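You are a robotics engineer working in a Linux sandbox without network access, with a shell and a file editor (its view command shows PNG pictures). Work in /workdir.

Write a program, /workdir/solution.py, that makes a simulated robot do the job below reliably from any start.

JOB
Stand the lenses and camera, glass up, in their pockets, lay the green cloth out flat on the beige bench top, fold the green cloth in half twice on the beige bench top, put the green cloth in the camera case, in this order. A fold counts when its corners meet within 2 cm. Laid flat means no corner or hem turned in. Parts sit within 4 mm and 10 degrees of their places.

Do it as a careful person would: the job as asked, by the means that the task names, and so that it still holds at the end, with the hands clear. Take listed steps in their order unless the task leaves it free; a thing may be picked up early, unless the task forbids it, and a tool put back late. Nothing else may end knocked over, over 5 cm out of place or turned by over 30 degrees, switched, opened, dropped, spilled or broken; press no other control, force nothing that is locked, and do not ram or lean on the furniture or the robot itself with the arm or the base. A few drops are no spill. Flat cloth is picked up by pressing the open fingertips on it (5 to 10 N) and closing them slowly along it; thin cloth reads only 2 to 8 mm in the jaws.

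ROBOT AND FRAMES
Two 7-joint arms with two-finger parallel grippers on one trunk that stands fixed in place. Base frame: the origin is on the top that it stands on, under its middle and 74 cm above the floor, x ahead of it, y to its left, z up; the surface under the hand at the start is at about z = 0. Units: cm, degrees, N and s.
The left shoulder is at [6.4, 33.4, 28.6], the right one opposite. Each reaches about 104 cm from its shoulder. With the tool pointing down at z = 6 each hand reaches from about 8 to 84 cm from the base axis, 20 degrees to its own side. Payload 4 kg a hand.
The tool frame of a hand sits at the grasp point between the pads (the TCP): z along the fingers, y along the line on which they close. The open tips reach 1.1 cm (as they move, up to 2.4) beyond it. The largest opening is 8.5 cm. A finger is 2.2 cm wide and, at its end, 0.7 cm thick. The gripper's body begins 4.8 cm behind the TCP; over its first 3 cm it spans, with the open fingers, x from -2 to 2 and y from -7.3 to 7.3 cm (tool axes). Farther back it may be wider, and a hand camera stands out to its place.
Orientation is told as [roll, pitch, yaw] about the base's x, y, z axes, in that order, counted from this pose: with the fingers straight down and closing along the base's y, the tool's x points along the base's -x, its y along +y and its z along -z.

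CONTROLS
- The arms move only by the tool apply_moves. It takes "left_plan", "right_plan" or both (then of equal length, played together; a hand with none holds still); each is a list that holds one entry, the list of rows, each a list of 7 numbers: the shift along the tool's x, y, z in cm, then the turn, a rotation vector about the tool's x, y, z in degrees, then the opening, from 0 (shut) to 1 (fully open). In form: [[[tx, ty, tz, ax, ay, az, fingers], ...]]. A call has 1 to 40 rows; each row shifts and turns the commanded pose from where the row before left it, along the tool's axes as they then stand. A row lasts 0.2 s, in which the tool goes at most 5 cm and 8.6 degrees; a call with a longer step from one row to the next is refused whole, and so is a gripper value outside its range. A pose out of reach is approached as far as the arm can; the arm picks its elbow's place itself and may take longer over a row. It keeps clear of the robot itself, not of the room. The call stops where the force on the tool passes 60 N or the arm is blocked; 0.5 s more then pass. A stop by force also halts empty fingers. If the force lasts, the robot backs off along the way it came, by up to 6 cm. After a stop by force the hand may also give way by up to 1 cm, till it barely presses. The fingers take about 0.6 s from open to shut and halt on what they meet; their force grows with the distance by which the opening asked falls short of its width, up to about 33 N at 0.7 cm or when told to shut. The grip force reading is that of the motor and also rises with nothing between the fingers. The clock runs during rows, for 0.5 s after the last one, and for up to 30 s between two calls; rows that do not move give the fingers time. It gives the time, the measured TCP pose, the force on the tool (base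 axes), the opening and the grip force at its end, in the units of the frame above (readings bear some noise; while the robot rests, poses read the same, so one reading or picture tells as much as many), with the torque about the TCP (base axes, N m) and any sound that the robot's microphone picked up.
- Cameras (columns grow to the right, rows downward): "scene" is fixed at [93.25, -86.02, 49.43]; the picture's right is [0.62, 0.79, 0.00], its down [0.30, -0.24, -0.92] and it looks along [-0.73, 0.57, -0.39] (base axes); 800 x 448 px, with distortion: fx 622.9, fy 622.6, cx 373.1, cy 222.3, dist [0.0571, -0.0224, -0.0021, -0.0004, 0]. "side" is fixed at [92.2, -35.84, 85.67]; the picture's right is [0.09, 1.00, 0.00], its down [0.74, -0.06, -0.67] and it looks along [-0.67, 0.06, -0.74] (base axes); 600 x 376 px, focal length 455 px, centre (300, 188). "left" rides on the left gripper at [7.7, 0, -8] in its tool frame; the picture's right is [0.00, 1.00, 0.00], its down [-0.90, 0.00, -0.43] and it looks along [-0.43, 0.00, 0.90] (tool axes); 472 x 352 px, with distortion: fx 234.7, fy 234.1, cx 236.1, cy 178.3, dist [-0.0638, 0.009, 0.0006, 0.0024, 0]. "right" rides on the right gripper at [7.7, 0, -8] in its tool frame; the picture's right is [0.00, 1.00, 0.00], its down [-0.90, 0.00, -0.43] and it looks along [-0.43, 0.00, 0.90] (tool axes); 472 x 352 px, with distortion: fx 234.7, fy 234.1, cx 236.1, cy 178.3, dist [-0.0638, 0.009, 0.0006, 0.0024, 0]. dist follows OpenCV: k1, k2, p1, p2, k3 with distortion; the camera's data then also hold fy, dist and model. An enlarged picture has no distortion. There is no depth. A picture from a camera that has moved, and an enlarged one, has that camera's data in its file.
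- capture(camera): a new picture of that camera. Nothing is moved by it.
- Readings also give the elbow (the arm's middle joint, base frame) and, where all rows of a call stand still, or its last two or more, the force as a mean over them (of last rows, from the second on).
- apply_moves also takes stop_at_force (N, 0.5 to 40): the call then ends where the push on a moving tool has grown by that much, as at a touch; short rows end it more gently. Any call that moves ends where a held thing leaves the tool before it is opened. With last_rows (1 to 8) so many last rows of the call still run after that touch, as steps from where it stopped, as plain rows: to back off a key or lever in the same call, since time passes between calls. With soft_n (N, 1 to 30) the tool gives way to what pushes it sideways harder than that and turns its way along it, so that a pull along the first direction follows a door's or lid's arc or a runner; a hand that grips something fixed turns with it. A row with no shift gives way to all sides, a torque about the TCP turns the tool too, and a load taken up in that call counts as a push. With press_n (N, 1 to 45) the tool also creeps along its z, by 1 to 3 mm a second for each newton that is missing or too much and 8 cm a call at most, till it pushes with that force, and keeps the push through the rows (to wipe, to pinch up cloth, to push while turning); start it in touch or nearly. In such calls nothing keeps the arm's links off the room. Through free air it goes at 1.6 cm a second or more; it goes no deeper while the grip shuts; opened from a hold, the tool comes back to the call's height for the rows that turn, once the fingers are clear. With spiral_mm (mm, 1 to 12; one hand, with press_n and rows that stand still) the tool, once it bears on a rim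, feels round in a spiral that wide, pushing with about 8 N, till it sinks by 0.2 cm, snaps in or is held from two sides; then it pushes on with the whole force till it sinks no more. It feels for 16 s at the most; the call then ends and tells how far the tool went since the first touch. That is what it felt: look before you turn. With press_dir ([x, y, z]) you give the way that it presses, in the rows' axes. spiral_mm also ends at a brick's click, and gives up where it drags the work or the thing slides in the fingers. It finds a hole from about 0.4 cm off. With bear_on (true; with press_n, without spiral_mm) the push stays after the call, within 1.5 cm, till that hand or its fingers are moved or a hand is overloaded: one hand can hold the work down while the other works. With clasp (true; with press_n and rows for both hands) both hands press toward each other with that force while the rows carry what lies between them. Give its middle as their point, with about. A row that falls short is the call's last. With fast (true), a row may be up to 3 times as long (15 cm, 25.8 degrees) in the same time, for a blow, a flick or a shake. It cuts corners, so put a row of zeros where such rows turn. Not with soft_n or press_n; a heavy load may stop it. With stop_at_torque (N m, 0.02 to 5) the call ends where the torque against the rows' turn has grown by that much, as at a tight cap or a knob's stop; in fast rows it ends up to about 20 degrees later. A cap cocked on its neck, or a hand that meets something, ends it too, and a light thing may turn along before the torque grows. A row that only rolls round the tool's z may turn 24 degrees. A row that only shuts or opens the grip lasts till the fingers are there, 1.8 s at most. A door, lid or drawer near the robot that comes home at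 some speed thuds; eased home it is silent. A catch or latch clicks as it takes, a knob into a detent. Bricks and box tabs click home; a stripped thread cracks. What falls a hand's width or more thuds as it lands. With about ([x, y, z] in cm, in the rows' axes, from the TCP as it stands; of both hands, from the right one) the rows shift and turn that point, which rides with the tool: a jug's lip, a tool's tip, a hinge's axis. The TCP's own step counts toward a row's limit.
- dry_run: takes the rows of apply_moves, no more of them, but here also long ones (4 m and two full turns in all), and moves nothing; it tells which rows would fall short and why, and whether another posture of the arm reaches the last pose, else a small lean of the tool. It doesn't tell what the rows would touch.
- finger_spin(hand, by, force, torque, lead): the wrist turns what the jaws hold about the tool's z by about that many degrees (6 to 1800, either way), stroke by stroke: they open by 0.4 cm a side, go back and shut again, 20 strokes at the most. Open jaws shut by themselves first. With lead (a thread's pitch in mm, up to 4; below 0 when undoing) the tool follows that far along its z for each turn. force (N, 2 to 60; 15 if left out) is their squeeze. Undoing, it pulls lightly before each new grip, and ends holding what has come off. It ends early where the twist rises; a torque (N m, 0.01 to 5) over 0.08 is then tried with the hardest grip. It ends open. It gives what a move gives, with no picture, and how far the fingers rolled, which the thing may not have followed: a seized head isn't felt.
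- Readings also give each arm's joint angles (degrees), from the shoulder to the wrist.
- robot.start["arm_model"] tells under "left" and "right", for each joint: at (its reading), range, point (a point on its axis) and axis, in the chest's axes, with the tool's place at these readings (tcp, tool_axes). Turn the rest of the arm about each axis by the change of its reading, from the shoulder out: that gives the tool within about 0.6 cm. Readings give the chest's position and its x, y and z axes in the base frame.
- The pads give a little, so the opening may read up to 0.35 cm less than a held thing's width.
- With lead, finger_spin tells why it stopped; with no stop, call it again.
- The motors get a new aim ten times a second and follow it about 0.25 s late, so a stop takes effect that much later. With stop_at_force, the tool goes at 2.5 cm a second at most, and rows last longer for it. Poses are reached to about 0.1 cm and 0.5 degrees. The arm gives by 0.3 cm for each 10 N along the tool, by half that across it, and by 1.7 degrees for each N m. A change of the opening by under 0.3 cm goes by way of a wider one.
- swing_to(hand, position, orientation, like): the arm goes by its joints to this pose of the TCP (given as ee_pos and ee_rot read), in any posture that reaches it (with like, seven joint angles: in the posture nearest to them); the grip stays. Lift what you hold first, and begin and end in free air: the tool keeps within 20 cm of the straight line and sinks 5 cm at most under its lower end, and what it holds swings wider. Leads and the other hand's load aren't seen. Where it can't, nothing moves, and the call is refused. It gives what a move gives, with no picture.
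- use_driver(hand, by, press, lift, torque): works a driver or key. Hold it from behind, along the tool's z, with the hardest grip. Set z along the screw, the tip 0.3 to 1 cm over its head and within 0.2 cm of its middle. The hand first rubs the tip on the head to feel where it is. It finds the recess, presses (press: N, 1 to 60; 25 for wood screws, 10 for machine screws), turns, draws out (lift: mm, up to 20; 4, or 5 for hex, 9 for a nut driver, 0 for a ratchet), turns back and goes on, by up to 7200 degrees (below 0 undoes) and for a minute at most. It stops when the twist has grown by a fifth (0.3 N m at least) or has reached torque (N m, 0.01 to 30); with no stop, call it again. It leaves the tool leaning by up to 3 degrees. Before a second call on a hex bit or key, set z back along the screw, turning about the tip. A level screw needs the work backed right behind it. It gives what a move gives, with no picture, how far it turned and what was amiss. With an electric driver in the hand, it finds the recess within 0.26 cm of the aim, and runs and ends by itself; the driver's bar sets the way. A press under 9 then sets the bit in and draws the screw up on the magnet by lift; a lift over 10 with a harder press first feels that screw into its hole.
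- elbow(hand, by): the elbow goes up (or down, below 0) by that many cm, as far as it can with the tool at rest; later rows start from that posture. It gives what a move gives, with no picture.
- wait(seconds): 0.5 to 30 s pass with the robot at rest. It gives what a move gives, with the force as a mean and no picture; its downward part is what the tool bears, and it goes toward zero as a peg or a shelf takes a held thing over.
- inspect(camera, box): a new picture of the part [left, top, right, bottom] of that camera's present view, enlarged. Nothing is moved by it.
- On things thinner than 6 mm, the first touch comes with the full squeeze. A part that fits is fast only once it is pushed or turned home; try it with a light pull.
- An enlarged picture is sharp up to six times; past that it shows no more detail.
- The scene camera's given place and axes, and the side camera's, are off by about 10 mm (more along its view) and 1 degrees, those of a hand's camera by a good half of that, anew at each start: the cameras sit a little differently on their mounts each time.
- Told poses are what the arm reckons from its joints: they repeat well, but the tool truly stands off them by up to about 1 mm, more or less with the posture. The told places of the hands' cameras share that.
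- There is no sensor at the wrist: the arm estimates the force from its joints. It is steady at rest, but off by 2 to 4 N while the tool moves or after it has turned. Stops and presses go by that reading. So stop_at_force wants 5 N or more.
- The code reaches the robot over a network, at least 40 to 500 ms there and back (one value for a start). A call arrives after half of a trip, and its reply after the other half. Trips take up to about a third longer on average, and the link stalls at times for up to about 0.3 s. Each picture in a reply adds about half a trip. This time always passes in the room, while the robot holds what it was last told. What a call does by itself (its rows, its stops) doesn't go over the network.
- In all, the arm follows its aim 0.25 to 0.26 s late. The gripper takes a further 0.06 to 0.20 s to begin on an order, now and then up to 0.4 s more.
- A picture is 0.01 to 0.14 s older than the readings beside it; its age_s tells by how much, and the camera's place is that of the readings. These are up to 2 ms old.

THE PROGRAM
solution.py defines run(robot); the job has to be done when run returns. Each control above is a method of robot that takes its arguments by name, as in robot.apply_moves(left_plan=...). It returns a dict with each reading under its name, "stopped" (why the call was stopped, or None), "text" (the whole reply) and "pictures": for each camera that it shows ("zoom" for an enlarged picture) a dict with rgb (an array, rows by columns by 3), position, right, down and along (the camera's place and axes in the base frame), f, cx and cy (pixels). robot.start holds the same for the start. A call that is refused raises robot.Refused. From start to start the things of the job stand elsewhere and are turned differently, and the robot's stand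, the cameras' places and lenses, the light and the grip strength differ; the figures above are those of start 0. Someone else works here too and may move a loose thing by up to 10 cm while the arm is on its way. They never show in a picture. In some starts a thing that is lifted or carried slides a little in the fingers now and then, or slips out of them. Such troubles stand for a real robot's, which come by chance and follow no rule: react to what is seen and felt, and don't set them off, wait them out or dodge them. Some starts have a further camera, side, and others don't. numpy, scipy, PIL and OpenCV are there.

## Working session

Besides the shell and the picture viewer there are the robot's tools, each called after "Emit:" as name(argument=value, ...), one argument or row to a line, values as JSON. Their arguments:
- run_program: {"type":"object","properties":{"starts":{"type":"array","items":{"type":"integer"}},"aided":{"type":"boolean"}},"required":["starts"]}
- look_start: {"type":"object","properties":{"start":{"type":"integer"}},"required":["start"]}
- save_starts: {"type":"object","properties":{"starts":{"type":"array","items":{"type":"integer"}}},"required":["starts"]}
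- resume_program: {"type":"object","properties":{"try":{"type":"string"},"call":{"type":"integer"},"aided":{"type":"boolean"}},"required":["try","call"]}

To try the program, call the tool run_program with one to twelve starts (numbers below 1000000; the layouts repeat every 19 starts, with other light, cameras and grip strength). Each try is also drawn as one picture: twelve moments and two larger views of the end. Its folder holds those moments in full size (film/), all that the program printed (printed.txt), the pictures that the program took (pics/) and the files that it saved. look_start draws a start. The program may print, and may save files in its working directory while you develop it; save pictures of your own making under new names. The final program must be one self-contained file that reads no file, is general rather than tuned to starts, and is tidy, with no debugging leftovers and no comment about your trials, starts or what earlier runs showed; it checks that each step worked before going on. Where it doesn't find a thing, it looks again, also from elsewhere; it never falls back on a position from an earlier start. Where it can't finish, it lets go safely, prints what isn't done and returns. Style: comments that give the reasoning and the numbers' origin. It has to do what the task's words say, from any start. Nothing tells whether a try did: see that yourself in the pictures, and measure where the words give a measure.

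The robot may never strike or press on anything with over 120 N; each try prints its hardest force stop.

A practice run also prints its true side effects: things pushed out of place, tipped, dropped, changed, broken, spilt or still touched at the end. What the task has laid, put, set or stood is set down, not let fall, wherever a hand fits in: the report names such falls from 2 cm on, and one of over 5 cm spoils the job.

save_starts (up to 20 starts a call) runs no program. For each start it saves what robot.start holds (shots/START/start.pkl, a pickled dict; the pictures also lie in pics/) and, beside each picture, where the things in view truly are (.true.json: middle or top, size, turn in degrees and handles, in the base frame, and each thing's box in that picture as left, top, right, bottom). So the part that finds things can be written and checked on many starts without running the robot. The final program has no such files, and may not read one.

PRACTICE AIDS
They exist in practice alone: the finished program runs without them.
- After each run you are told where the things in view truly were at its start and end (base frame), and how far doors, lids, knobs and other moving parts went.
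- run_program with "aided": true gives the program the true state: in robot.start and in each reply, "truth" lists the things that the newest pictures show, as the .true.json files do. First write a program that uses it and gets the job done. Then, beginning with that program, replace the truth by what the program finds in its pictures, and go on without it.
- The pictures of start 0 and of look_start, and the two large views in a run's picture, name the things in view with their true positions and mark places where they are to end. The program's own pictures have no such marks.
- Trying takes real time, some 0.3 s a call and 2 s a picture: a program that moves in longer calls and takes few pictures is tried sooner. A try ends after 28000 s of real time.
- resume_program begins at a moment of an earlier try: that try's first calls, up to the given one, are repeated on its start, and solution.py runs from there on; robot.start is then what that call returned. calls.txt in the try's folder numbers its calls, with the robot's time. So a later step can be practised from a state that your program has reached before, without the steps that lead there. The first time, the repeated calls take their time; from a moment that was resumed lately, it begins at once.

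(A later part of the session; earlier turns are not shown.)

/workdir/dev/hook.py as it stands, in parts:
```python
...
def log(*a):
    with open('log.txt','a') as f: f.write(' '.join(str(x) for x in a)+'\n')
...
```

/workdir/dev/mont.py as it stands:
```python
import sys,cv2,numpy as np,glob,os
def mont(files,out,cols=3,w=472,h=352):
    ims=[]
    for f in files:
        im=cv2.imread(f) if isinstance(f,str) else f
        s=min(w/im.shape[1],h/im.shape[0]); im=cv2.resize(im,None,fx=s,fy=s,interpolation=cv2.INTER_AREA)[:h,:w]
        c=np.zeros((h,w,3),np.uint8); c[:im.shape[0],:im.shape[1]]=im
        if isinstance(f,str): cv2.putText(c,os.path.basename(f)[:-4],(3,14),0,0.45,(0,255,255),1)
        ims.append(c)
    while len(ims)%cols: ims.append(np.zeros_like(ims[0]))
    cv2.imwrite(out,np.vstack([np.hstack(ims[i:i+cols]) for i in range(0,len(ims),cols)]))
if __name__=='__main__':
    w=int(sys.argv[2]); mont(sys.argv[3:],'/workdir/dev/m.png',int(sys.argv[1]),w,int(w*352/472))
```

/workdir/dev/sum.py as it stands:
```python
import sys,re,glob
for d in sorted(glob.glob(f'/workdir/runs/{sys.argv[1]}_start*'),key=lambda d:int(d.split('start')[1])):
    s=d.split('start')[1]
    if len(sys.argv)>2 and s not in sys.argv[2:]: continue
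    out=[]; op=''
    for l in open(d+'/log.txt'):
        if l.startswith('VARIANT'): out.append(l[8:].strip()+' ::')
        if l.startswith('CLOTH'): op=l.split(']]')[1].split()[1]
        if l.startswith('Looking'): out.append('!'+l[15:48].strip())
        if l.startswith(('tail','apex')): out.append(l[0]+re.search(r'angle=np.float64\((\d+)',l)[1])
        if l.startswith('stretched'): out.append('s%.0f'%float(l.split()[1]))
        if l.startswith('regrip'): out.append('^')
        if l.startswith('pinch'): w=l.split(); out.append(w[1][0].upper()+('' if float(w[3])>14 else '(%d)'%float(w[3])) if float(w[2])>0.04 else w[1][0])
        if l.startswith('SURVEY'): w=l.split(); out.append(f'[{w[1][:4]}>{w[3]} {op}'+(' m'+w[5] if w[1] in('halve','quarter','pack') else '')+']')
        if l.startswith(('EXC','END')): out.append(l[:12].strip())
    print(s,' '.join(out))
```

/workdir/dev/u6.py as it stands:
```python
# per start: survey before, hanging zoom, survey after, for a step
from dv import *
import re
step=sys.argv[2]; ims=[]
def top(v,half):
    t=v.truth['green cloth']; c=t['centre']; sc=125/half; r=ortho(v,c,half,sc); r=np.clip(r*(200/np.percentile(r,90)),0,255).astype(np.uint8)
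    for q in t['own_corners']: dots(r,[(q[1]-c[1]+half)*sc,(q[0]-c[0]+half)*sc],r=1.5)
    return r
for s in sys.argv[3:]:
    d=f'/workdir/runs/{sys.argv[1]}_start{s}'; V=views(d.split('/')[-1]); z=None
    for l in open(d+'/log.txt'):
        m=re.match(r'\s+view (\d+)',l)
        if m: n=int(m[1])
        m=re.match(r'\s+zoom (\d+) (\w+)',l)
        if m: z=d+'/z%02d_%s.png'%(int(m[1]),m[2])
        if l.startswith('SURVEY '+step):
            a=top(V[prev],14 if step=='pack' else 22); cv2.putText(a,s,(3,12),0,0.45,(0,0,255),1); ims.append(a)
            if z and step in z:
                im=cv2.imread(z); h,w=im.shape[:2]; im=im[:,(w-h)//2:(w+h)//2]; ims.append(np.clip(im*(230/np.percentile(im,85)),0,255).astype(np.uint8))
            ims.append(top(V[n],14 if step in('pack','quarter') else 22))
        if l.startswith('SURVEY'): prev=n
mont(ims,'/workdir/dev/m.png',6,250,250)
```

```bash
cd /workdir/dev && python3 sum.py 016 && python3 u6.py 016 quarter 38 39 40 41 42 43 44 45 46 47 48 49 && cat dv.py && cat ../runs/016_start44/log.txt | tail -80 | cut -c1-220
```

```text
38 8 5.2 2.0 135 :: [heap>0 0.27] R t96 L s39 a106 R s32 [shak>1 0.98] L R [halv>2 0.51 m0.9] ^ L R [quar>0 0.29 m10.5]
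39 14 5.2 2.0 165 :: [heap>0 0.23] R t88 t91 L !stopped in row 12 (left hand): th [put_>0 0.17] ^ R t105 t108 t115 L s39 a106 R s29 [shak>0 0.93]
40 8 6.5 2.0 105 :: [heap>0 0.25] R t76 t78 L s39 a100 R s31 [shak>1 0.98] L R [halv>2 0.5 m0.9] L R [quar>3 0.26 m2.0] L r r r r !the right hand gets no hold of th [put_>3 0.26] L r r r r !the right hand gets no hold of th [put_>3 0.26] R t105 L s38 a107 R s31 [shak>0 0.51]
41 14 6.5 2.0 135 :: [heap>0 0.22] R t57 ^ l l L s39 a107 R s31 [shak>1 0.98] L R [halv>2 0.51 m0.8] L R [quar>0 0.28 m12.3]
42 8 5.2 2.8 165 :: [heap>0 0.22] R t99 l L s39 a114 R s31 [shak>0 0.86] L R [lay_>1 0.97] L R [halv>2 0.51 m1.8] L ^ R [quar>3 0.26 m3.7] L R [pack>0 0.27 m9.6]
43 14 5.2 2.8 105 :: [heap>0 0.19] ^ R t100 t99 l ^ L s39 a118 !the lowest point wasn't the next [put_>0 0.35] R t127 t109 t108 l ^ l ^ l l !the left hand gets no hold of the [put_>0 0.21]
44 8 6.5 2.8 135 :: [heap>0 0.22] R t84 t84 L s39 a112 R s31 [shak>1 0.98] L R [halv>2 0.51 m0.7] L R [quar>3 0.25 m1.6] ^ L R [pack>0 0.25 m2.1]
45 14 6.5 2.8 165 :: [heap>0 0.26] R t96 L s39 a113 R s31 [shak>0 0.93] L R [lay_>1 0.99] L R [halv>2 0.51 m1.4] L R [quar>0 0.27 m3.4]
46 8 5.2 2.0 105 :: [heap>0 0.24] R t80 t84 L s39 a111 R s31 [shak>0 0.95] L R [lay_>1 0.97] L R [halv>2 0.51 m1.3] L R [quar>0 0.28 m13.1]
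47 14 5.2 2.0 135 :: [heap>0 0.28] R t61 t65 L s39 a104 R s31 [shak>0 0.87] L R [lay_>0 0.85] R t111 L s39 a108 r R s30 [shak>0 0.84]
48 8 6.5 2.0 165 :: [heap>0 0.24] R t59 t65 L s39 a107 R s31 [shak>0 0.89] L ^ R [lay_>1 0.98] L R [halv>2 0.51 m1.8] ^ L R [quar>0 0.27 m4.0]
49 14 6.5 2.0 105 :: [heap>0 0.24] ^ R t92 t93 l ^ L s39 a112 ^ R s31 [shak>0 0.94] l L R [lay_>1 0.98] L R [halv>2 0.51 m1.1] ^ L ^ R [quar>3 0.26 m1.9] L R [pack>0 0.27 m10.8]
import sys,pickle,glob,os
sys.path.insert(0,'/workdir/dev')
for f in sorted(glob.glob('/workdir/src/*.py')): exec(compile(open(f).read(),f,'exec'))
from mont import mont
np.set_printoptions(precision=2,suppress=True,linewidth=200)
def views(run):
    run=glob.glob('/workdir/runs/'+run)[0]; out={}; M={h:np.zeros(6) for h in HANDS}
    with open(run+'/views.pkl','rb') as f:
        while 1:
            try: d=pickle.load(f)
            except EOFError: break
            d['pic']['rgb']=cv2.imread(run+'/v%03d.png'%d['n'])[:,:,::-1]
            M[d['hand']][:]=d['mount']
            v=View(d['pic'],M[d['hand']],d['pose'][d['hand']],d['width'][d['hand']]); v.d=d; v.n=d['n']; v.truth=d['truth']; out[d['n']]=v
    return out
S6=(3,4,6,7,8,9,10,13,15,16,17,18)
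def cal6(s):
    V=views(f'006_start{s}'); cy=V[10].truth['camera case']['centre'][1]
    for ns,pv in (((18,19,21),20),((10,11,13),12)):
        vs=[V[n] for n in ns]; c,e=fit_case(vs,[find_strip(v,Case(36.5,cy,0)) for v in vs],[V[pv].mount],[V[pv]])
    return V,c,e
def ortho(v,c,half,s=10,z=0,img=None):
    X,Y=np.meshgrid(np.arange(-half,half,1/s)+c[0],np.arange(-half,half,1/s)+c[1],indexing='ij')
    uv=v.pixels(np.dstack([X,Y,X*0+z])).astype(np.float32)
    return cv2.remap(v.rgb[:,:,::-1] if img is None else img,uv[...,0],uv[...,1],cv2.INTER_LINEAR)
def dots(im,uv,col=(0,0,255),k=1,r=1):
    for q in np.reshape(uv,(-1,2)):
        if np.all(np.abs(q)<3000): cv2.circle(im,tuple(np.round(((q+.5)*k-.5)*16).astype(int).tolist()),int(16*r),col,-1,cv2.LINE_AA,4)
pinch right 0.2 21.0 [ 38.37 -58.03   1.29]
CLOTH [[23.0, -25.0, 0.1], [22.4, -59.9, 0.1], [54.4, -61.3, 0.1], [54.6, -25.9, 0.1]] 2.7 0.91 
RIDGE right [16.08 16.36 35.99 36.43]
   #97 246s/1055 apply l [ 61.38 -29.2   20.97] F[ 4.  0. -2.] w0.20 g21 el[32.  8. 49.] r [ 62.22 -60.31  20.95] F[ 0. -0.  0.] w0.20 g21 el[ 34. -48.  56.] 
   zoom 1 halve
CLOTH [[62.6, -27.1, 3.3], [61.8, -61.9, 2.2], [63.8, -62.9, 2.3], [64.5, -27.9, 3.3]] 20.4 0.09 
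   #100 253s/1126 apply l [ 43.18 -26.16   4.23] F[ 2. -1.  0.] w0.20 g20 el[30.  1. 42.] r [ 20.85 -46.09   4.11] F[ 1. -2.  0.] w0.20 g21 el[ 26. -47.  63.] 
   #101 255s/1138 apply l [ 43.17 -26.17   4.2 ] F[ 2. -1.  1.] w4.00 g0 el[30.  1. 42.] r [ 20.86 -46.03   4.06] F[-0. -2.  0.] w4.00 g0 el[ 26. -47.  63.] 
   #102 257s/1142 apply l [ 41.5  -24.26  13.2 ] F[ 3. -2. -2.] w4.00 g0 el[29.  4. 49.] r [ 19.23 -44.04  13.07] F[ 0. -1. -0.] w4.00 g0 el[ 17. -40.  69.] 
   #103 261s/1149 apply l [39.98  7.45 29.98] F[ 5. -2. -4.] w8.53 g0 el[16. 26. 69.] 
   #104 267s/1159 apply r [ 38.31 -43.64  30.08] F[ 2.  0. -2.] w8.53 g0 el[  9. -35.  70.] 
   view 26 right #105
CLOTH [[54.4, -36.2, 0.6], [26.9, -58.0, 0.2], [26.6, -58.6, 0.3], [54.2, -36.8, 0.6]] 1.2 0.51 
SURVEY halve -> 2 miss 0.7 area 637 gaps [0.32 0.19 0.08 0.42] sides [35.06 17.91 35.98 17.89] wav 0.85 [[43.4, -22.6], [15.7, -44.1], [26.5, -58.4], [54.9, -36.3]]
take {'left': Pinch(spot=array([ 30.89, -35.09,   0.  ]), way=38.54611156692934, opening=6.5, at_edge=False, goal=(array([ 39.2 , -26.08,   1.8 ]), 0)), 'right': Pinch(spot=array([ 39.3 , -45.64,   0.  ]), way=38.5461115
   #106 272s/1167 apply r [ 39.39 -45.81   7.  ] F[ 2. -0.  1.] w6.52 g0 el[ 30. -46.  60.] 
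   view 27 right #107
shift_in [ 0.  -0.1 -0. ] 0.74 248.82
   #108 277s/1176 apply l [ 31.21 -35.33   6.93] F[ 5. -1. -3.] w6.56 g0 el[19. -2. 48.] 
   view 28 left #109
shift_in [ 0.1 -0.1 -0. ] 0.34 219.23000000000002
   #110 279s/1184 apply l [ 31.2  -35.45   2.61] F[ 4. -1. -2.] w6.56 g0 el[19. -3. 46.] 
   #111 282s/1204 apply l [ 31.25 -35.72   2.  ] F[ 5. -0.  5.] w6.68 g2 el[19. -3. 46.] 
   #112 288s/1257 apply l [ 31.3  -35.54   2.72] F[ 4. -1.  5.] w0.32 g20 el[19. -3. 46.] 
   #113 289s/1271 apply l [ 31.14 -35.43   2.72] F[ 5. -2.  1.] w0.28 g21 el[19. -3. 46.] 
   #114 290s/1282 apply l [ 31.13 -35.28   3.24] F[ 4. -1. -4.] w0.28 g21 el[19. -3. 46.] 
pinch left 0.28 21.3 [ 31.43 -35.67   0.89]
CLOTH [[52.3, -34.6, 0.6], [26.2, -55.6, 0.1], [25.7, -56.0, 0.3], [52.2, -35.2, 0.6]] 3.4 0.45 
RIDGE left [20.6  20.77 20.9  21.12]
   #116 292s/1313 apply r [ 39.29 -45.74   2.82] F[ 1. -2.  1.] w6.52 g0 el[ 32. -48.  58.] 
   #117 295s/1338 apply r [ 39.35 -45.74   2.17] F[-0.  0.  9.] w6.60 g1 el[ 33. -48.  57.] 
   #118 303s/1423 apply r [ 39.57 -45.98   2.84] F[ 1. -0.  9.] w0.80 g7 el[ 32. -48.  58.] 
   #119 305s/1445 apply r [ 39.48 -45.96   3.18] F[ 2. -1. -1.] w0.32 g21 el[ 32. -48.  58.] 
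   #120 306s/1458 apply r [ 39.5  -45.99   3.87] F[ 0.  1. -1.] w0.32 g21 el[ 32. -47.  58.] 
pinch right 0.32 21.1 [ 38.9  -45.23   1.67]
CLOTH [[51.9, -38.8, 0.6], [29.7, -56.1, 0.1], [29.3, -56.7, 0.3], [51.0, -40.5, 0.2]] 4.2 0.42 
RIDGE right [12.99 14.24 14.5  14.96]
   #122 311s/1536 apply l [ 61.77 -25.18  19.48] F[ 3. -0. -3.] w0.28 g21 el[36. 10. 48.] r [ 62.25 -38.75  19.58] F[-0. -2.  0.] w0.32 g21 el[ 35. -41.  58.] 
   zoom 2 quarter
CLOTH [[62.5, -40.4, 1.9], [61.8, -40.2, 2.2], [60.8, -40.6, 2.2], [62.2, -41.2, 3.5]] 20.0 0.05 
   #124 315s/1612 apply l [ 39.18 -25.59   4.16] F[ 4.  0. -2.] w0.28 g20 el[29.  6. 51.] r [ 39.24 -38.83   4.01] F[ 2. -2.  2.] w0.32 g20 el[ 29. -46.  61.] 
   #125 317s/1627 apply l [ 39.19 -25.59   4.14] F[ 4.  0. -2.] w4.00 g0 el[29.  6. 51.] r [ 39.23 -38.85   3.94] F[ 0. -2.  0.] w4.00 g0 el[ 29. -46.  61.] 
   #126 319s/1638 apply l [ 36.7  -25.62  13.18] F[ 3. -1. -2.] w4.00 g0 el[26.  8. 56.] r [ 36.61 -38.81  12.97] F[ 0. -1. -1.] w4.00 g0 el[ 21. -41.  67.] 
   #127 323s/1644 apply l [39.95  7.32 30.07] F[ 4. -2. -3.] w8.53 g0 el[16. 26. 69.] 
   #128 328s/1651 apply r [ 38.38 -31.96  20.01] F[ 0. -1.  0.] w8.53 g0 el[  6. -34.  71.] 
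   view 29 right #129
CLOTH [[53.1, -41.2, 0.7], [52.7, -40.7, 0.2], [52.8, -41.2, 0.1], [51.8, -42.0, 0.4]] 1.7 0.25 
SURVEY quarter -> 3 miss 1.6 area 331 gaps [0.18 0.3  0.73 0.85] sides [17.67 18.29 18.81 18.22] wav 0.75 [[35.4, -24.0], [35.2, -41.7], [53.5, -42.0], [53.6, -23.2]]
take {'left': Pinch(spot=array([ 38.15, -26.16,   0.  ]), way=-0.7663323007363658, opening=4.199999999999999, at_edge=True, goal=(array([32.84, -2.36,  3.3 ]), 0)), 'right': Pinch(spot=array([ 38.01, -39.73,   0.  ]), wa
   #130 333s/1661 apply r [ 35.85 -39.76   7.45] F[ 1. -1. -1.] w4.16 g0 el[ 24. -44.  65.] 
   view 30 right #131
shift_in [ 0.4  0.1 -0. ] 2.1399999 245.8
   #132 339s/1670 apply l [ 36.   -26.23   7.49] F[ 4.  1. -1.] w4.24 g0 el[27.  7. 55.] 
   view 31 left #133
shift_in [ 0.3 -0.1 -0. ] 0.90999997 183.15
   #134 341s/1676 apply l [ 36.32 -26.29   3.1 ] F[ 3.  0. -2.] w4.24 g0 el[28.  6. 52.] 
   #135 343s/1691 apply l [ 36.36 -26.34   2.54] F[3. 2. 6.] w4.28 g0 el[28.  6. 52.] 
   #136 346s/1714 apply l [ 38.33 -26.59   2.82] F[ 0. -0.  7.] w0.80 g9 el[29.  6. 51.] 
   #137 347s/1728 apply l [ 38.42 -26.4    2.94] F[ 3. -1.  1.] w0.64 g4 el[29.  6. 52.] 
regrip 0.64 4.5
   #138 349s/1754 apply l [ 38.45 -26.29   2.82] F[ 3. -0.  1.] w0.32 g20 el[29.  6. 51.] 
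   #139 350s/1767 apply l [ 38.46 -26.25   3.41] F[ 3.  1. -2.] w0.32 g21 el[29.  6. 52.] 
pinch left 0.32 20.6 [ 38.55 -26.93   1.11]
   #140 352s/1785 apply r [ 36.18 -39.73   3.1 ] F[ 1. -1.  0.] w4.16 g0 el[ 27. -46.  62.] 
   #141 354s/1806 apply r [ 36.22 -39.68   2.59] F[ 0. -1.  8.] w4.20 g1 el[ 27. -47.  62.] 
   #142 357s/1831 apply r [ 38.3  -39.85   2.81] F[-2. -1.  7.] w0.88 g21 el[ 28. -46.  62.] 
   #143 359s/1847 apply r [ 38.32 -39.87   3.35] F[ 1. -1. -0.] w0.32 g21 el[ 28. -46.  62.] 
   #144 360s/1857 apply r [ 38.31 -39.88   3.93] F[-2. -1. -1.] w0.28 g21 el[ 28. -45.  62.] 
pinch right 0.28 20.7 [ 38.4  -39.05   1.68]
   #145 365s/1905 apply l [62.16 -1.8  24.86] F[ 3.  0. -0.] w0.32 g21 el[35. 25. 58.] r [ 62.16 -14.77  24.81] F[ 0. -2.  0.] w0.28 g21 el[ 31. -30.  62.] 
   zoom 3 pack
CLOTH [[62.4, -14.2, 6.2], [62.2, -15.4, 6.3], [61.9, -15.3, 5.9], [63.5, -15.0, 8.4]] 24.4 0.06 
   #147 370s/1961 apply l [32.83 -1.81  5.66] F[ 5.  0. -2.] w0.32 g21 el[27. 20. 63.] r [ 33.04 -14.77   5.64] F[1. 0. 0.] w0.28 g20 el[ 27. -29.  65.] 
   #148 372s/1980 apply l [32.83 -1.81  5.66] F[ 4.  0. -3.] w4.04 g0 el[27. 20. 63.] r [ 33.05 -14.74   5.6 ] F[-0.  1.  0.] w4.00 g0 el[ 27. -29.  65.] 
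   #149 374s/1993 apply l [32.89 -1.75 14.74] F[ 3. -1. -3.] w4.00 g0 el[21. 25. 67.] r [ 33.02 -14.7   14.67] F[ 1. -2. -1.] w4.00 g0 el[ 17. -30.  69.] 
   #150 377s/1999 apply l [40.03 22.9  29.93] F[ 4. -1. -2.] w8.53 g0 el[12. 32. 70.] 
   #151 382s/2005 apply r [33.64 -9.11 20.05] F[ 1.  0. -0.] w8.53 g0 el[ 11. -29.  70.] 
   view 32 right #152
CLOTH [[48.0, -14.9, 2.1], [47.8, -15.7, 1.5], [48.1, -15.9, 1.4], [46.2, -16.0, 1.7]] 3.2 0.25 
SURVEY pack -> 0 miss 2.1 area 324 gaps [0.81 0.28 0.38 0.5 ] sides [17.61 18.45 18.75 18.21] wav 0.54 [[29.6, 1.5], [29.9, -16.1], [48.4, -16.0], [47.8, 2.7]]
```

View /workdir/dev/m.png

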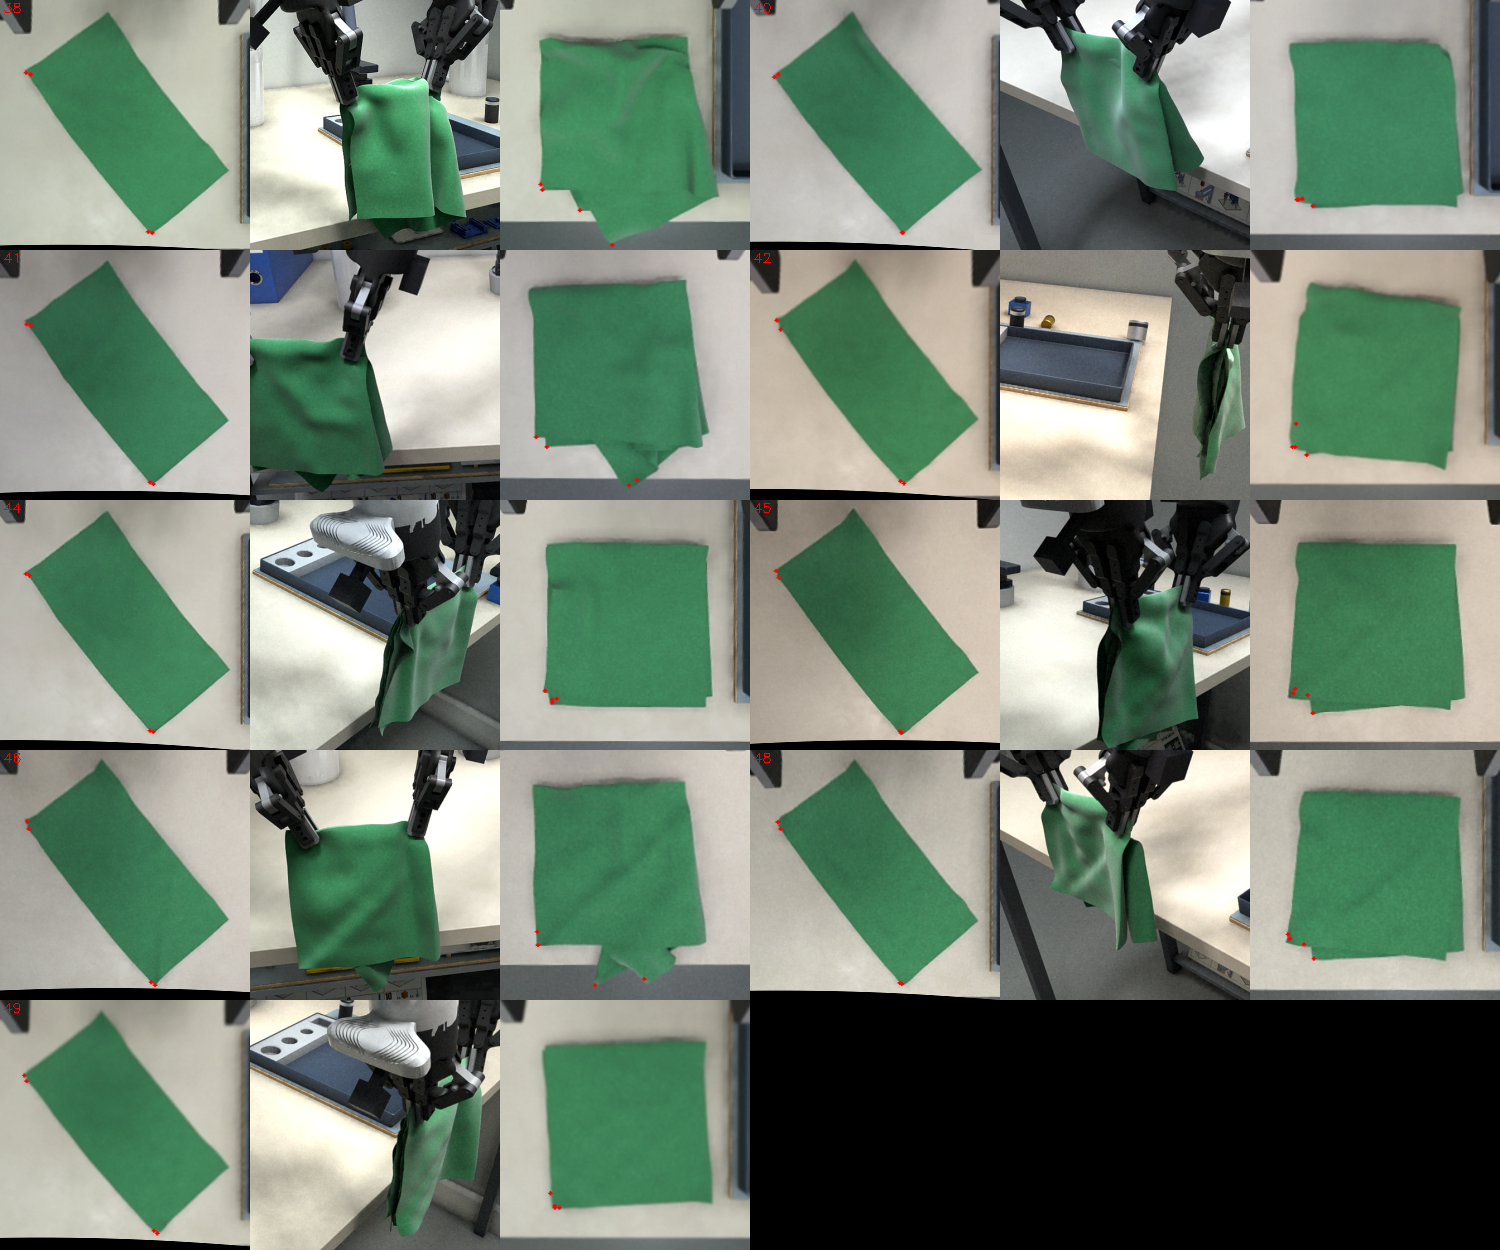

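```bash
cd /workdir/runs && for s in 40 42 49; do echo == $s; awk '/SURVEY quarter/{f=1} f' 016_start$s/log.txt | head -52 | sed -e 's/ el\[[^]]*\]//g' | cut -c1-150 | grep -v view; grep -a '^take' 016_start$s/log.txt | tail -3 | sed 's/.*} //' ; done
```

```text
== 40
SURVEY quarter -> 3 miss 2.0 area 330 gaps [1.15 0.11 0.84 0.85] sides [17.91 18.61 18.55 18.1 ] wav 0.75 [[36.2, -22.8], [36.1, -40.7], [54.7, -40.1]
take {'left': Pinch(spot=array([ 38.15, -24.9 ,   0.  ]), way=-0.3782237252687395, opening=3.4, at_edge=True, goal=(array([32.87, -2.17,  3.3 ]), 0)),
   #128 305s/1523 apply r [ 36.12 -38.66   7.52] F[1. 0. 1.] w3.39 g0 
shift_in [ 0.4  0.3 -0. ] 1.53 248.9
   #130 309s/1531 apply l [ 36.39 -25.02   7.52] F[-1.  3.  1.] w3.36 g0 
   #131 310s/1533 elbow l [ 36.4  -24.97   7.5 ] F[-1.  3.  1.] w3.36 g0 
shift_in [ 0.4  0.1 -0. ] 0.84999996 172.54
   #133 312s/1543 apply l [ 36.75 -24.78   3.18] F[-1.  2. -0.] w3.36 g0 
   #134 314s/1567 apply l [ 36.81 -24.83   2.6 ] F[-1.  5.  8.] w3.39 g1 
   #135 317s/1592 apply l [ 38.45 -25.1    2.75] F[-3.  2.  6.] w0.17 g37 
   #136 318s/1604 apply l [ 38.45 -24.83   2.82] F[-1.  2.  0.] w0.17 g36 
   #137 319s/1614 apply l [ 38.43 -24.76   3.55] F[-1.  0. -0.] w0.17 g37 
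pinch left 0.17 36.9 [ 38.49 -25.42   1.24]
   #138 320s/1625 apply r [ 36.67 -38.48   3.27] F[1. 2. 2.] w3.39 g0 
   #139 322s/1644 apply r [ 36.7  -38.52   2.73] F[ 1.  2. 10.] w3.44 g1 
   #140 325s/1664 apply r [ 38.23 -38.58   2.9 ] F[-1.  1. 10.] w0.59 g4 
   #141 326s/1674 apply r [ 38.29 -38.57   3.5 ] F[2. 0. 1.] w0.00 g30 stopped in row 2 (right hand): the held thing left the tool; the commanded pose
   #142 327s/1683 apply r [ 38.22 -38.58   4.21] F[-0.  1.  2.] w0.00 g29 
pinch right 0.0 29.1 [ 38.3  -37.75   1.95]
   #143 328s/1694 apply r [ 36.97 -38.46   3.3 ] F[0. 1. 1.] w3.39 g0 
   #144 331s/1713 apply r [ 37.06 -38.48   2.73] F[ 1.  0. 10.] w3.44 g0 
   #145 333s/1738 apply r [ 38.67 -38.48   2.83] F[-2.  2.  9.] w0.00 g28 
   #146 334s/1748 apply r [ 38.66 -38.51   3.41] F[0. 2. 1.] w0.00 g28 
   #147 335s/1757 apply r [ 38.61 -38.5    4.09] F[0. 2. 2.] w0.00 g29 
pinch right 0.0 28.6 [ 38.69 -37.69   1.83]
   #148 336s/1772 apply r [ 37.26 -38.45   3.35] F[2. 1. 2.] w3.39 g0 
   #149 339s/1790 apply r [ 37.32 -38.46   2.72] F[0. 1. 8.] w3.39 g1 
   #150 341s/1810 apply r [ 38.99 -38.53   2.87] F[-1.  2. 14.] w0.00 g19 
   #151 342s/1820 apply r [ 38.93 -38.55   3.44] F[2. 2. 1.] w0.00 g18 stopped in row 2 (right hand): the held thing left the tool; the commanded pose
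   #152 343s/1826 apply r [ 38.9  -38.53   4.14] F[1. 1. 1.] w0.00 g19 
pinch right 0.0 18.8 [ 38.99 -37.71   1.88]
   #153 345s/1835 apply r [ 37.66 -38.47   3.27] F[1. 2. 3.] w3.39 g0 
   #154 347s/1850 apply r [ 37.74 -38.49   2.7 ] F[ 0.  2. 10.] w3.39 g1 
   #155 349s/1869 apply r [ 39.28 -38.5    2.9 ] F[-0.  1. 13.] w0.67 g4 
   #156 350s/1880 apply r [ 39.34 -38.47   3.5 ] F[0. 0. 1.] w0.00 g25 stopped in row 2 (right hand): the held thing left the tool; the commanded pose
   #157 351s/1885 apply r [ 39.31 -38.43   4.2 ] F[1. 1. 1.] w0.00 g25 
pinch right 0.0 25.4 [ 39.39 -37.6    1.95]
Looking again: the right hand gets no hold of the cloth.
   #158 353s/1896 apply r [ 39.28 -48.49  10.09] F[1. 1. 1.] w4.00 g0 
   #159 355s/1908 apply l [ 38.43 -24.79   3.53] F[-0.  2. -0.] w3.95 g0 
   #160 357s/1919 apply l [ 35.95 -24.78  12.55] F[-0.  3.  1.] w3.95 g0 
   #161 360s/1924 apply l [39.96  7.47 29.96] F[-1.  4.  0.] w8.51 g0 
   #162 365s/1930 apply r [ 38.84 -31.49  20.06] F[-1.  0. -2.] w8.51 g0 
CLOTH [[55.0, -39.4, 0.1], [55.6, -37.9, 0.6], [54.8, -39.0, 0.1], [54.9, -39.3, 0.4]] 2.1 0.26 
SURVEY put_down -> 3 miss 1.7 area 326 gaps [1.   0.42 0.84 0.56] sides [17.6  18.89 18.37 17.38] wav 0.66 [[37.3, -22.9], [37.2, -40.5], [56.0, -39.4
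take {'left': Pinch(spot=array([ 39.18, -24.95,   0.  ]), way=-0.5138047440287039, opening=3.4, at_edge=True, goal=(array([32.87, -2.33,  3.3 ]), 0)),
   #164 370s/1940 apply r [ 37.45 -38.51   7.48] F[1. 2. 3.] w3.39 g0 
shift_in [ 0.3  0.2 -0. ] 1.03 254.29
0.8550897640787835 [(array([ 1.45,  1.38, -0.  ]), -136.46553860649985)]
2.0373523834384506 [(array([-3.6 , -2.65,  0.  ]), 152.97421809812295)]
1.4665242066533521 [(array([ 0.6 ,  1.91, -0.  ]), 72.48839429875306)]
== 42
SURVEY quarter -> 3 miss 3.7 area 330 gaps [0.38 0.26 0.52 0.52] sides [17.36 18.85 18.02 17.93] wav 0.61 [[37.4, -23.5], [34.9, -40.7], [53.7, -42.7]
take {'left': Pinch(spot=array([ 40.02, -26.1 ,   0.  ]), way=-8.14888187277083, opening=4.199999999999999, at_edge=True, goal=(array([32.94, -2.28,  
   #154 338s/1812 apply r [ 36.03 -38.35   7.3 ] F[-0. -2.  1.] w4.20 g0 
shift_in [ 0.2  0.3 -0. ] 2.9099998 215.76
   #156 343s/1821 apply l [ 38.01 -25.55   7.46] F[-0. -1. -0.] w4.20 g0 
shift_in [ 0.3  0.2 -0. ] 3.6599998 246.35
   #158 345s/1827 apply l [ 38.16 -25.26   3.17] F[-0. -1. -2.] w4.20 g0 
   #159 347s/1841 apply l [ 38.21 -25.38   2.6 ] F[-1.  1.  6.] w4.23 g1 
   #160 349s/1861 apply l [ 40.2  -25.76   2.82] F[-4. -1.  6.] w0.60 g4 
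   #161 350s/1874 apply l [ 40.26 -25.55   2.83] F[-1. -0.  1.] w0.27 g38 
   #162 351s/1880 apply l [ 40.28 -25.54   3.44] F[-0. -0. -1.] w0.27 g37 
pinch left 0.27 37.2 [ 40.22 -26.52   1.24]
   #163 353s/1891 apply r [ 36.24 -38.06   3.  ] F[-0. -1.  0.] w4.20 g0 
   #164 355s/1906 apply r [ 36.4  -38.03   2.49] F[ 0. -1.  9.] w4.23 g2 
   #165 357s/1927 apply r [ 38.38 -38.27   2.76] F[-1. -1.  9.] w0.21 g38 
   #166 358s/1934 apply r [ 38.41 -38.33   3.25] F[1. 0. 2.] w0.21 g38 
   #167 359s/1941 apply r [ 38.39 -38.34   3.94] F[-0. -1.  1.] w0.21 g37 
pinch right 0.21 37.0 [ 38.51 -38.02   1.56]
   #168 364s/1995 apply l [62.27 -1.24 24.69] F[-1.  0. -2.] w0.27 g38 r [ 62.3  -13.86  24.86] F[-0. -2. -0.] w0.21 g38 
   zoom 3 pack
CLOTH [[63.5, -14.2, 6.3], [63.3, -13.3, 6.3], [61.6, -6.7, 1.1], [62.7, -6.6, 1.5]] 24.5 0.08 
   #170 368s/2047 apply l [32.9  -1.39  5.5 ] F[-0. -0. -1.] w0.27 g38 r [ 32.88 -13.77   5.92] F[-0. -3.  1.] w0.21 g38 
   #171 370s/2058 apply l [32.91 -1.37  5.47] F[-0. -0. -1.] w3.96 g0 r [ 32.9  -13.82   5.9 ] F[-0. -2. -0.] w3.99 g0 
   #172 371s/2063 apply l [32.87 -1.35 14.47] F[-0.  0. -2.] w3.96 g0 r [ 32.9  -13.79  14.97] F[ 0. -2.  2.] w3.99 g0 
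   #173 377s/2068 apply l [39.88 23.15 30.11] F[-2.  0. -3.] w8.52 g0 
   #174 381s/2073 apply r [33.67 -8.85 20.07] F[0. 0. 2.] w8.52 g0 
CLOTH [[48.7, -15.4, 1.4], [48.8, -14.4, 1.4], [51.7, -6.9, 4.8], [51.7, -7.0, 4.9]] 5.6 0.27 
SURVEY pack -> 0 miss 9.6 area 365 gaps [0.51 0.61 0.1  0.39] sides [17.24 14.45 20.3  16.31] wav 7.17 [[31.2, 0.7], [31.0, -16.5], [45.5, -16.0], [47
2.752612804383424 [(array([ 0., -0.,  0.]), 87.31795975271253), (array([ 0., -0.,  0.]), 87.31795975271253)]
20.917297835123726 [(array([-9.36, -7.51,  0.  ]), 128.71553317393665), (array([18.73, 15.01, -0.  ]), 128.71553317393665)]
19.80091546346152 [(array([-24.03,   1.54,   0.  ]), -98.5740362161786), (array([ 7.64, -3.1 ,  0.  ]), 81.9909858840047)]
== 49
SURVEY quarter -> 3 miss 1.9 area 326 gaps [0.21 0.36 0.36 0.26] sides [17.98 18.34 18.22 18.04] wav 0.29 [[35.3, -23.8], [36.0, -41.8], [54.3, -40.7]
take {'left': Pinch(spot=array([ 37.44, -25.91,   0.  ]), way=2.29786550339594, opening=3.4, at_edge=True, goal=(array([32.87, -2.1 ,  3.3 ]), 0)), 'r
   #165 401s/2054 apply r [ 35.98 -39.81   7.51] F[-3. -2.  1.] w3.40 g0 
shift_in [ 0.3  0.2 -0. ] 1.25 239.35
   #167 406s/2063 apply l [ 35.64 -25.9    7.38] F[ 0. -1. -2.] w3.40 g0 
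shift_in [ 0.3  0.1 -0. ] 0.78999996 179.12
   #169 408s/2068 apply l [ 35.93 -25.89   3.26] F[ 1. -2. -2.] w3.40 g0 
   #170 411s/2078 apply l [ 35.96 -25.96   2.55] F[-2.  1.  7.] w3.44 g1 
   #171 413s/2096 apply l [ 37.62 -26.06   2.67] F[-3. -0.  5.] w0.36 g28 
   #172 414s/2103 apply l [ 37.63 -25.92   2.72] F[-0. -4. -0.] w0.32 g28 
   #173 415s/2110 apply l [ 37.59 -25.79   3.18] F[ 0. -2. -3.] w0.29 g28 
pinch left 0.29 27.7 [ 37.68 -26.46   0.87]
   #174 417s/2120 apply r [ 36.36 -39.65   3.25] F[-3. -2.  3.] w3.40 g0 
   #175 419s/2136 apply r [ 36.41 -39.69   2.66] F[-4. -1. 10.] w3.44 g0 
   #176 421s/2154 apply r [ 37.98 -39.63   2.81] F[-5. -2. 10.] w0.48 g6 
   #177 422s/2163 apply r [ 38.03 -39.64   3.52] F[-2. -1.  0.] w0.20 g28 
   #178 423s/2169 apply r [ 38.01 -39.62   4.19] F[-1. -1.  1.] w0.20 g28 
pinch right 0.2 27.7 [ 38.06 -38.8    1.93]
   #179 428s/2217 apply l [62.23 -1.46 24.98] F[-2. -3. -2.] w0.29 g28 r [ 62.27 -14.81  24.92] F[-2. -3.  0.] w0.20 g28 
   zoom 3 pack
CLOTH [[65.0, -16.3, 6.3], [62.4, -15.2, 5.8], [64.3, -9.7, 2.5], [64.6, -9.2, 2.9]] 23.9 0.08 
   #181 433s/2271 apply l [32.89 -1.46  5.57] F[ 2. -1. -0.] w0.29 g28 r [ 33.06 -14.78   5.59] F[-3. -2.  1.] w0.20 g27 
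   #182 435s/2284 apply l [32.87 -1.44  5.6 ] F[ 0. -2. -1.] w4.00 g0 r [ 33.06 -14.77   5.6 ] F[-4. -2.  0.] w4.00 g0 
   #183 437s/2286 apply l [32.77 -1.5  14.61] F[-0. -0. -3.] w4.00 g0 r [ 33.   -14.77  14.66] F[-1. -2.  1.] w4.00 g0 
   #184 441s/2292 apply l [40.06 23.02 30.06] F[ 1. -2. -3.] w8.52 g0 
   #185 445s/2298 apply r [33.66 -8.92 20.04] F[-1.  0.  2.] w8.47 g0 
CLOTH [[48.8, -16.7, 1.7], [49.0, -16.2, 1.4], [51.4, -6.4, 3.5], [51.6, -7.0, 3.9]] 3.9 0.27 
SURVEY pack -> 0 miss 10.8 area 350 gaps [0.16 0.54 0.15 0.07] sides [17.54 17.68 19.28 16.78] wav 4.60 [[31.0, 0.9], [31.0, -16.6], [48.6, -17.0], [4
2.8096709890485885 [(array([ 0., -0.,  0.]), 88.42897011419366), (array([ 0., -0.,  0.]), 88.42897011419366)]
22.406024564538434 [(array([-9.15, -7.76,  0.  ]), 130.30315324694325), (array([18.3 , 15.52, -0.  ]), 130.30315324694325)]
19.284724935706684 [(array([-15.91,  -2.59,   0.  ]), 92.01675585362177), (array([20.06, -1.11,  0.  ]), 92.65055416370416)]
```

```bash
cd /workdir/dev && python3 u6.py 016 pack 42 44 49; cp m.png m2.png; cat > u7.py <<'E'
# close looks before pack
from dv import *
import re
ims=[]
for s in sys.argv[2:]:
    d=f'/workdir/runs/{sys.argv[1]}_start{s}'; f=0;k=0
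    for l in open(d+'/log.txt'):
        if l.startswith('SURVEY quarter'): f=1
        m=re.match(r'\s+view (\d+)',l)
        if m and f and k<2: ims.append(cv2.imread(d+'/v%03d.png'%int(m[1]))); k+=1
mont(ims,'/workdir/dev/m.png',4,400,300)
E
python3 u7.py 016 40 42 44 49; python3 -c "
import cv2,numpy as np
a=cv2.imread('m.png');b=cv2.imread('m2.png');w=max(a.shape[1],b.shape[1])
p=lambda x:np.pad(x,((0,0),(0,w-x.shape[1]),(0,0)))
cv2.imwrite('m.png',np.vstack([p(a),p(b)]))"
```

```text
(no output)
```

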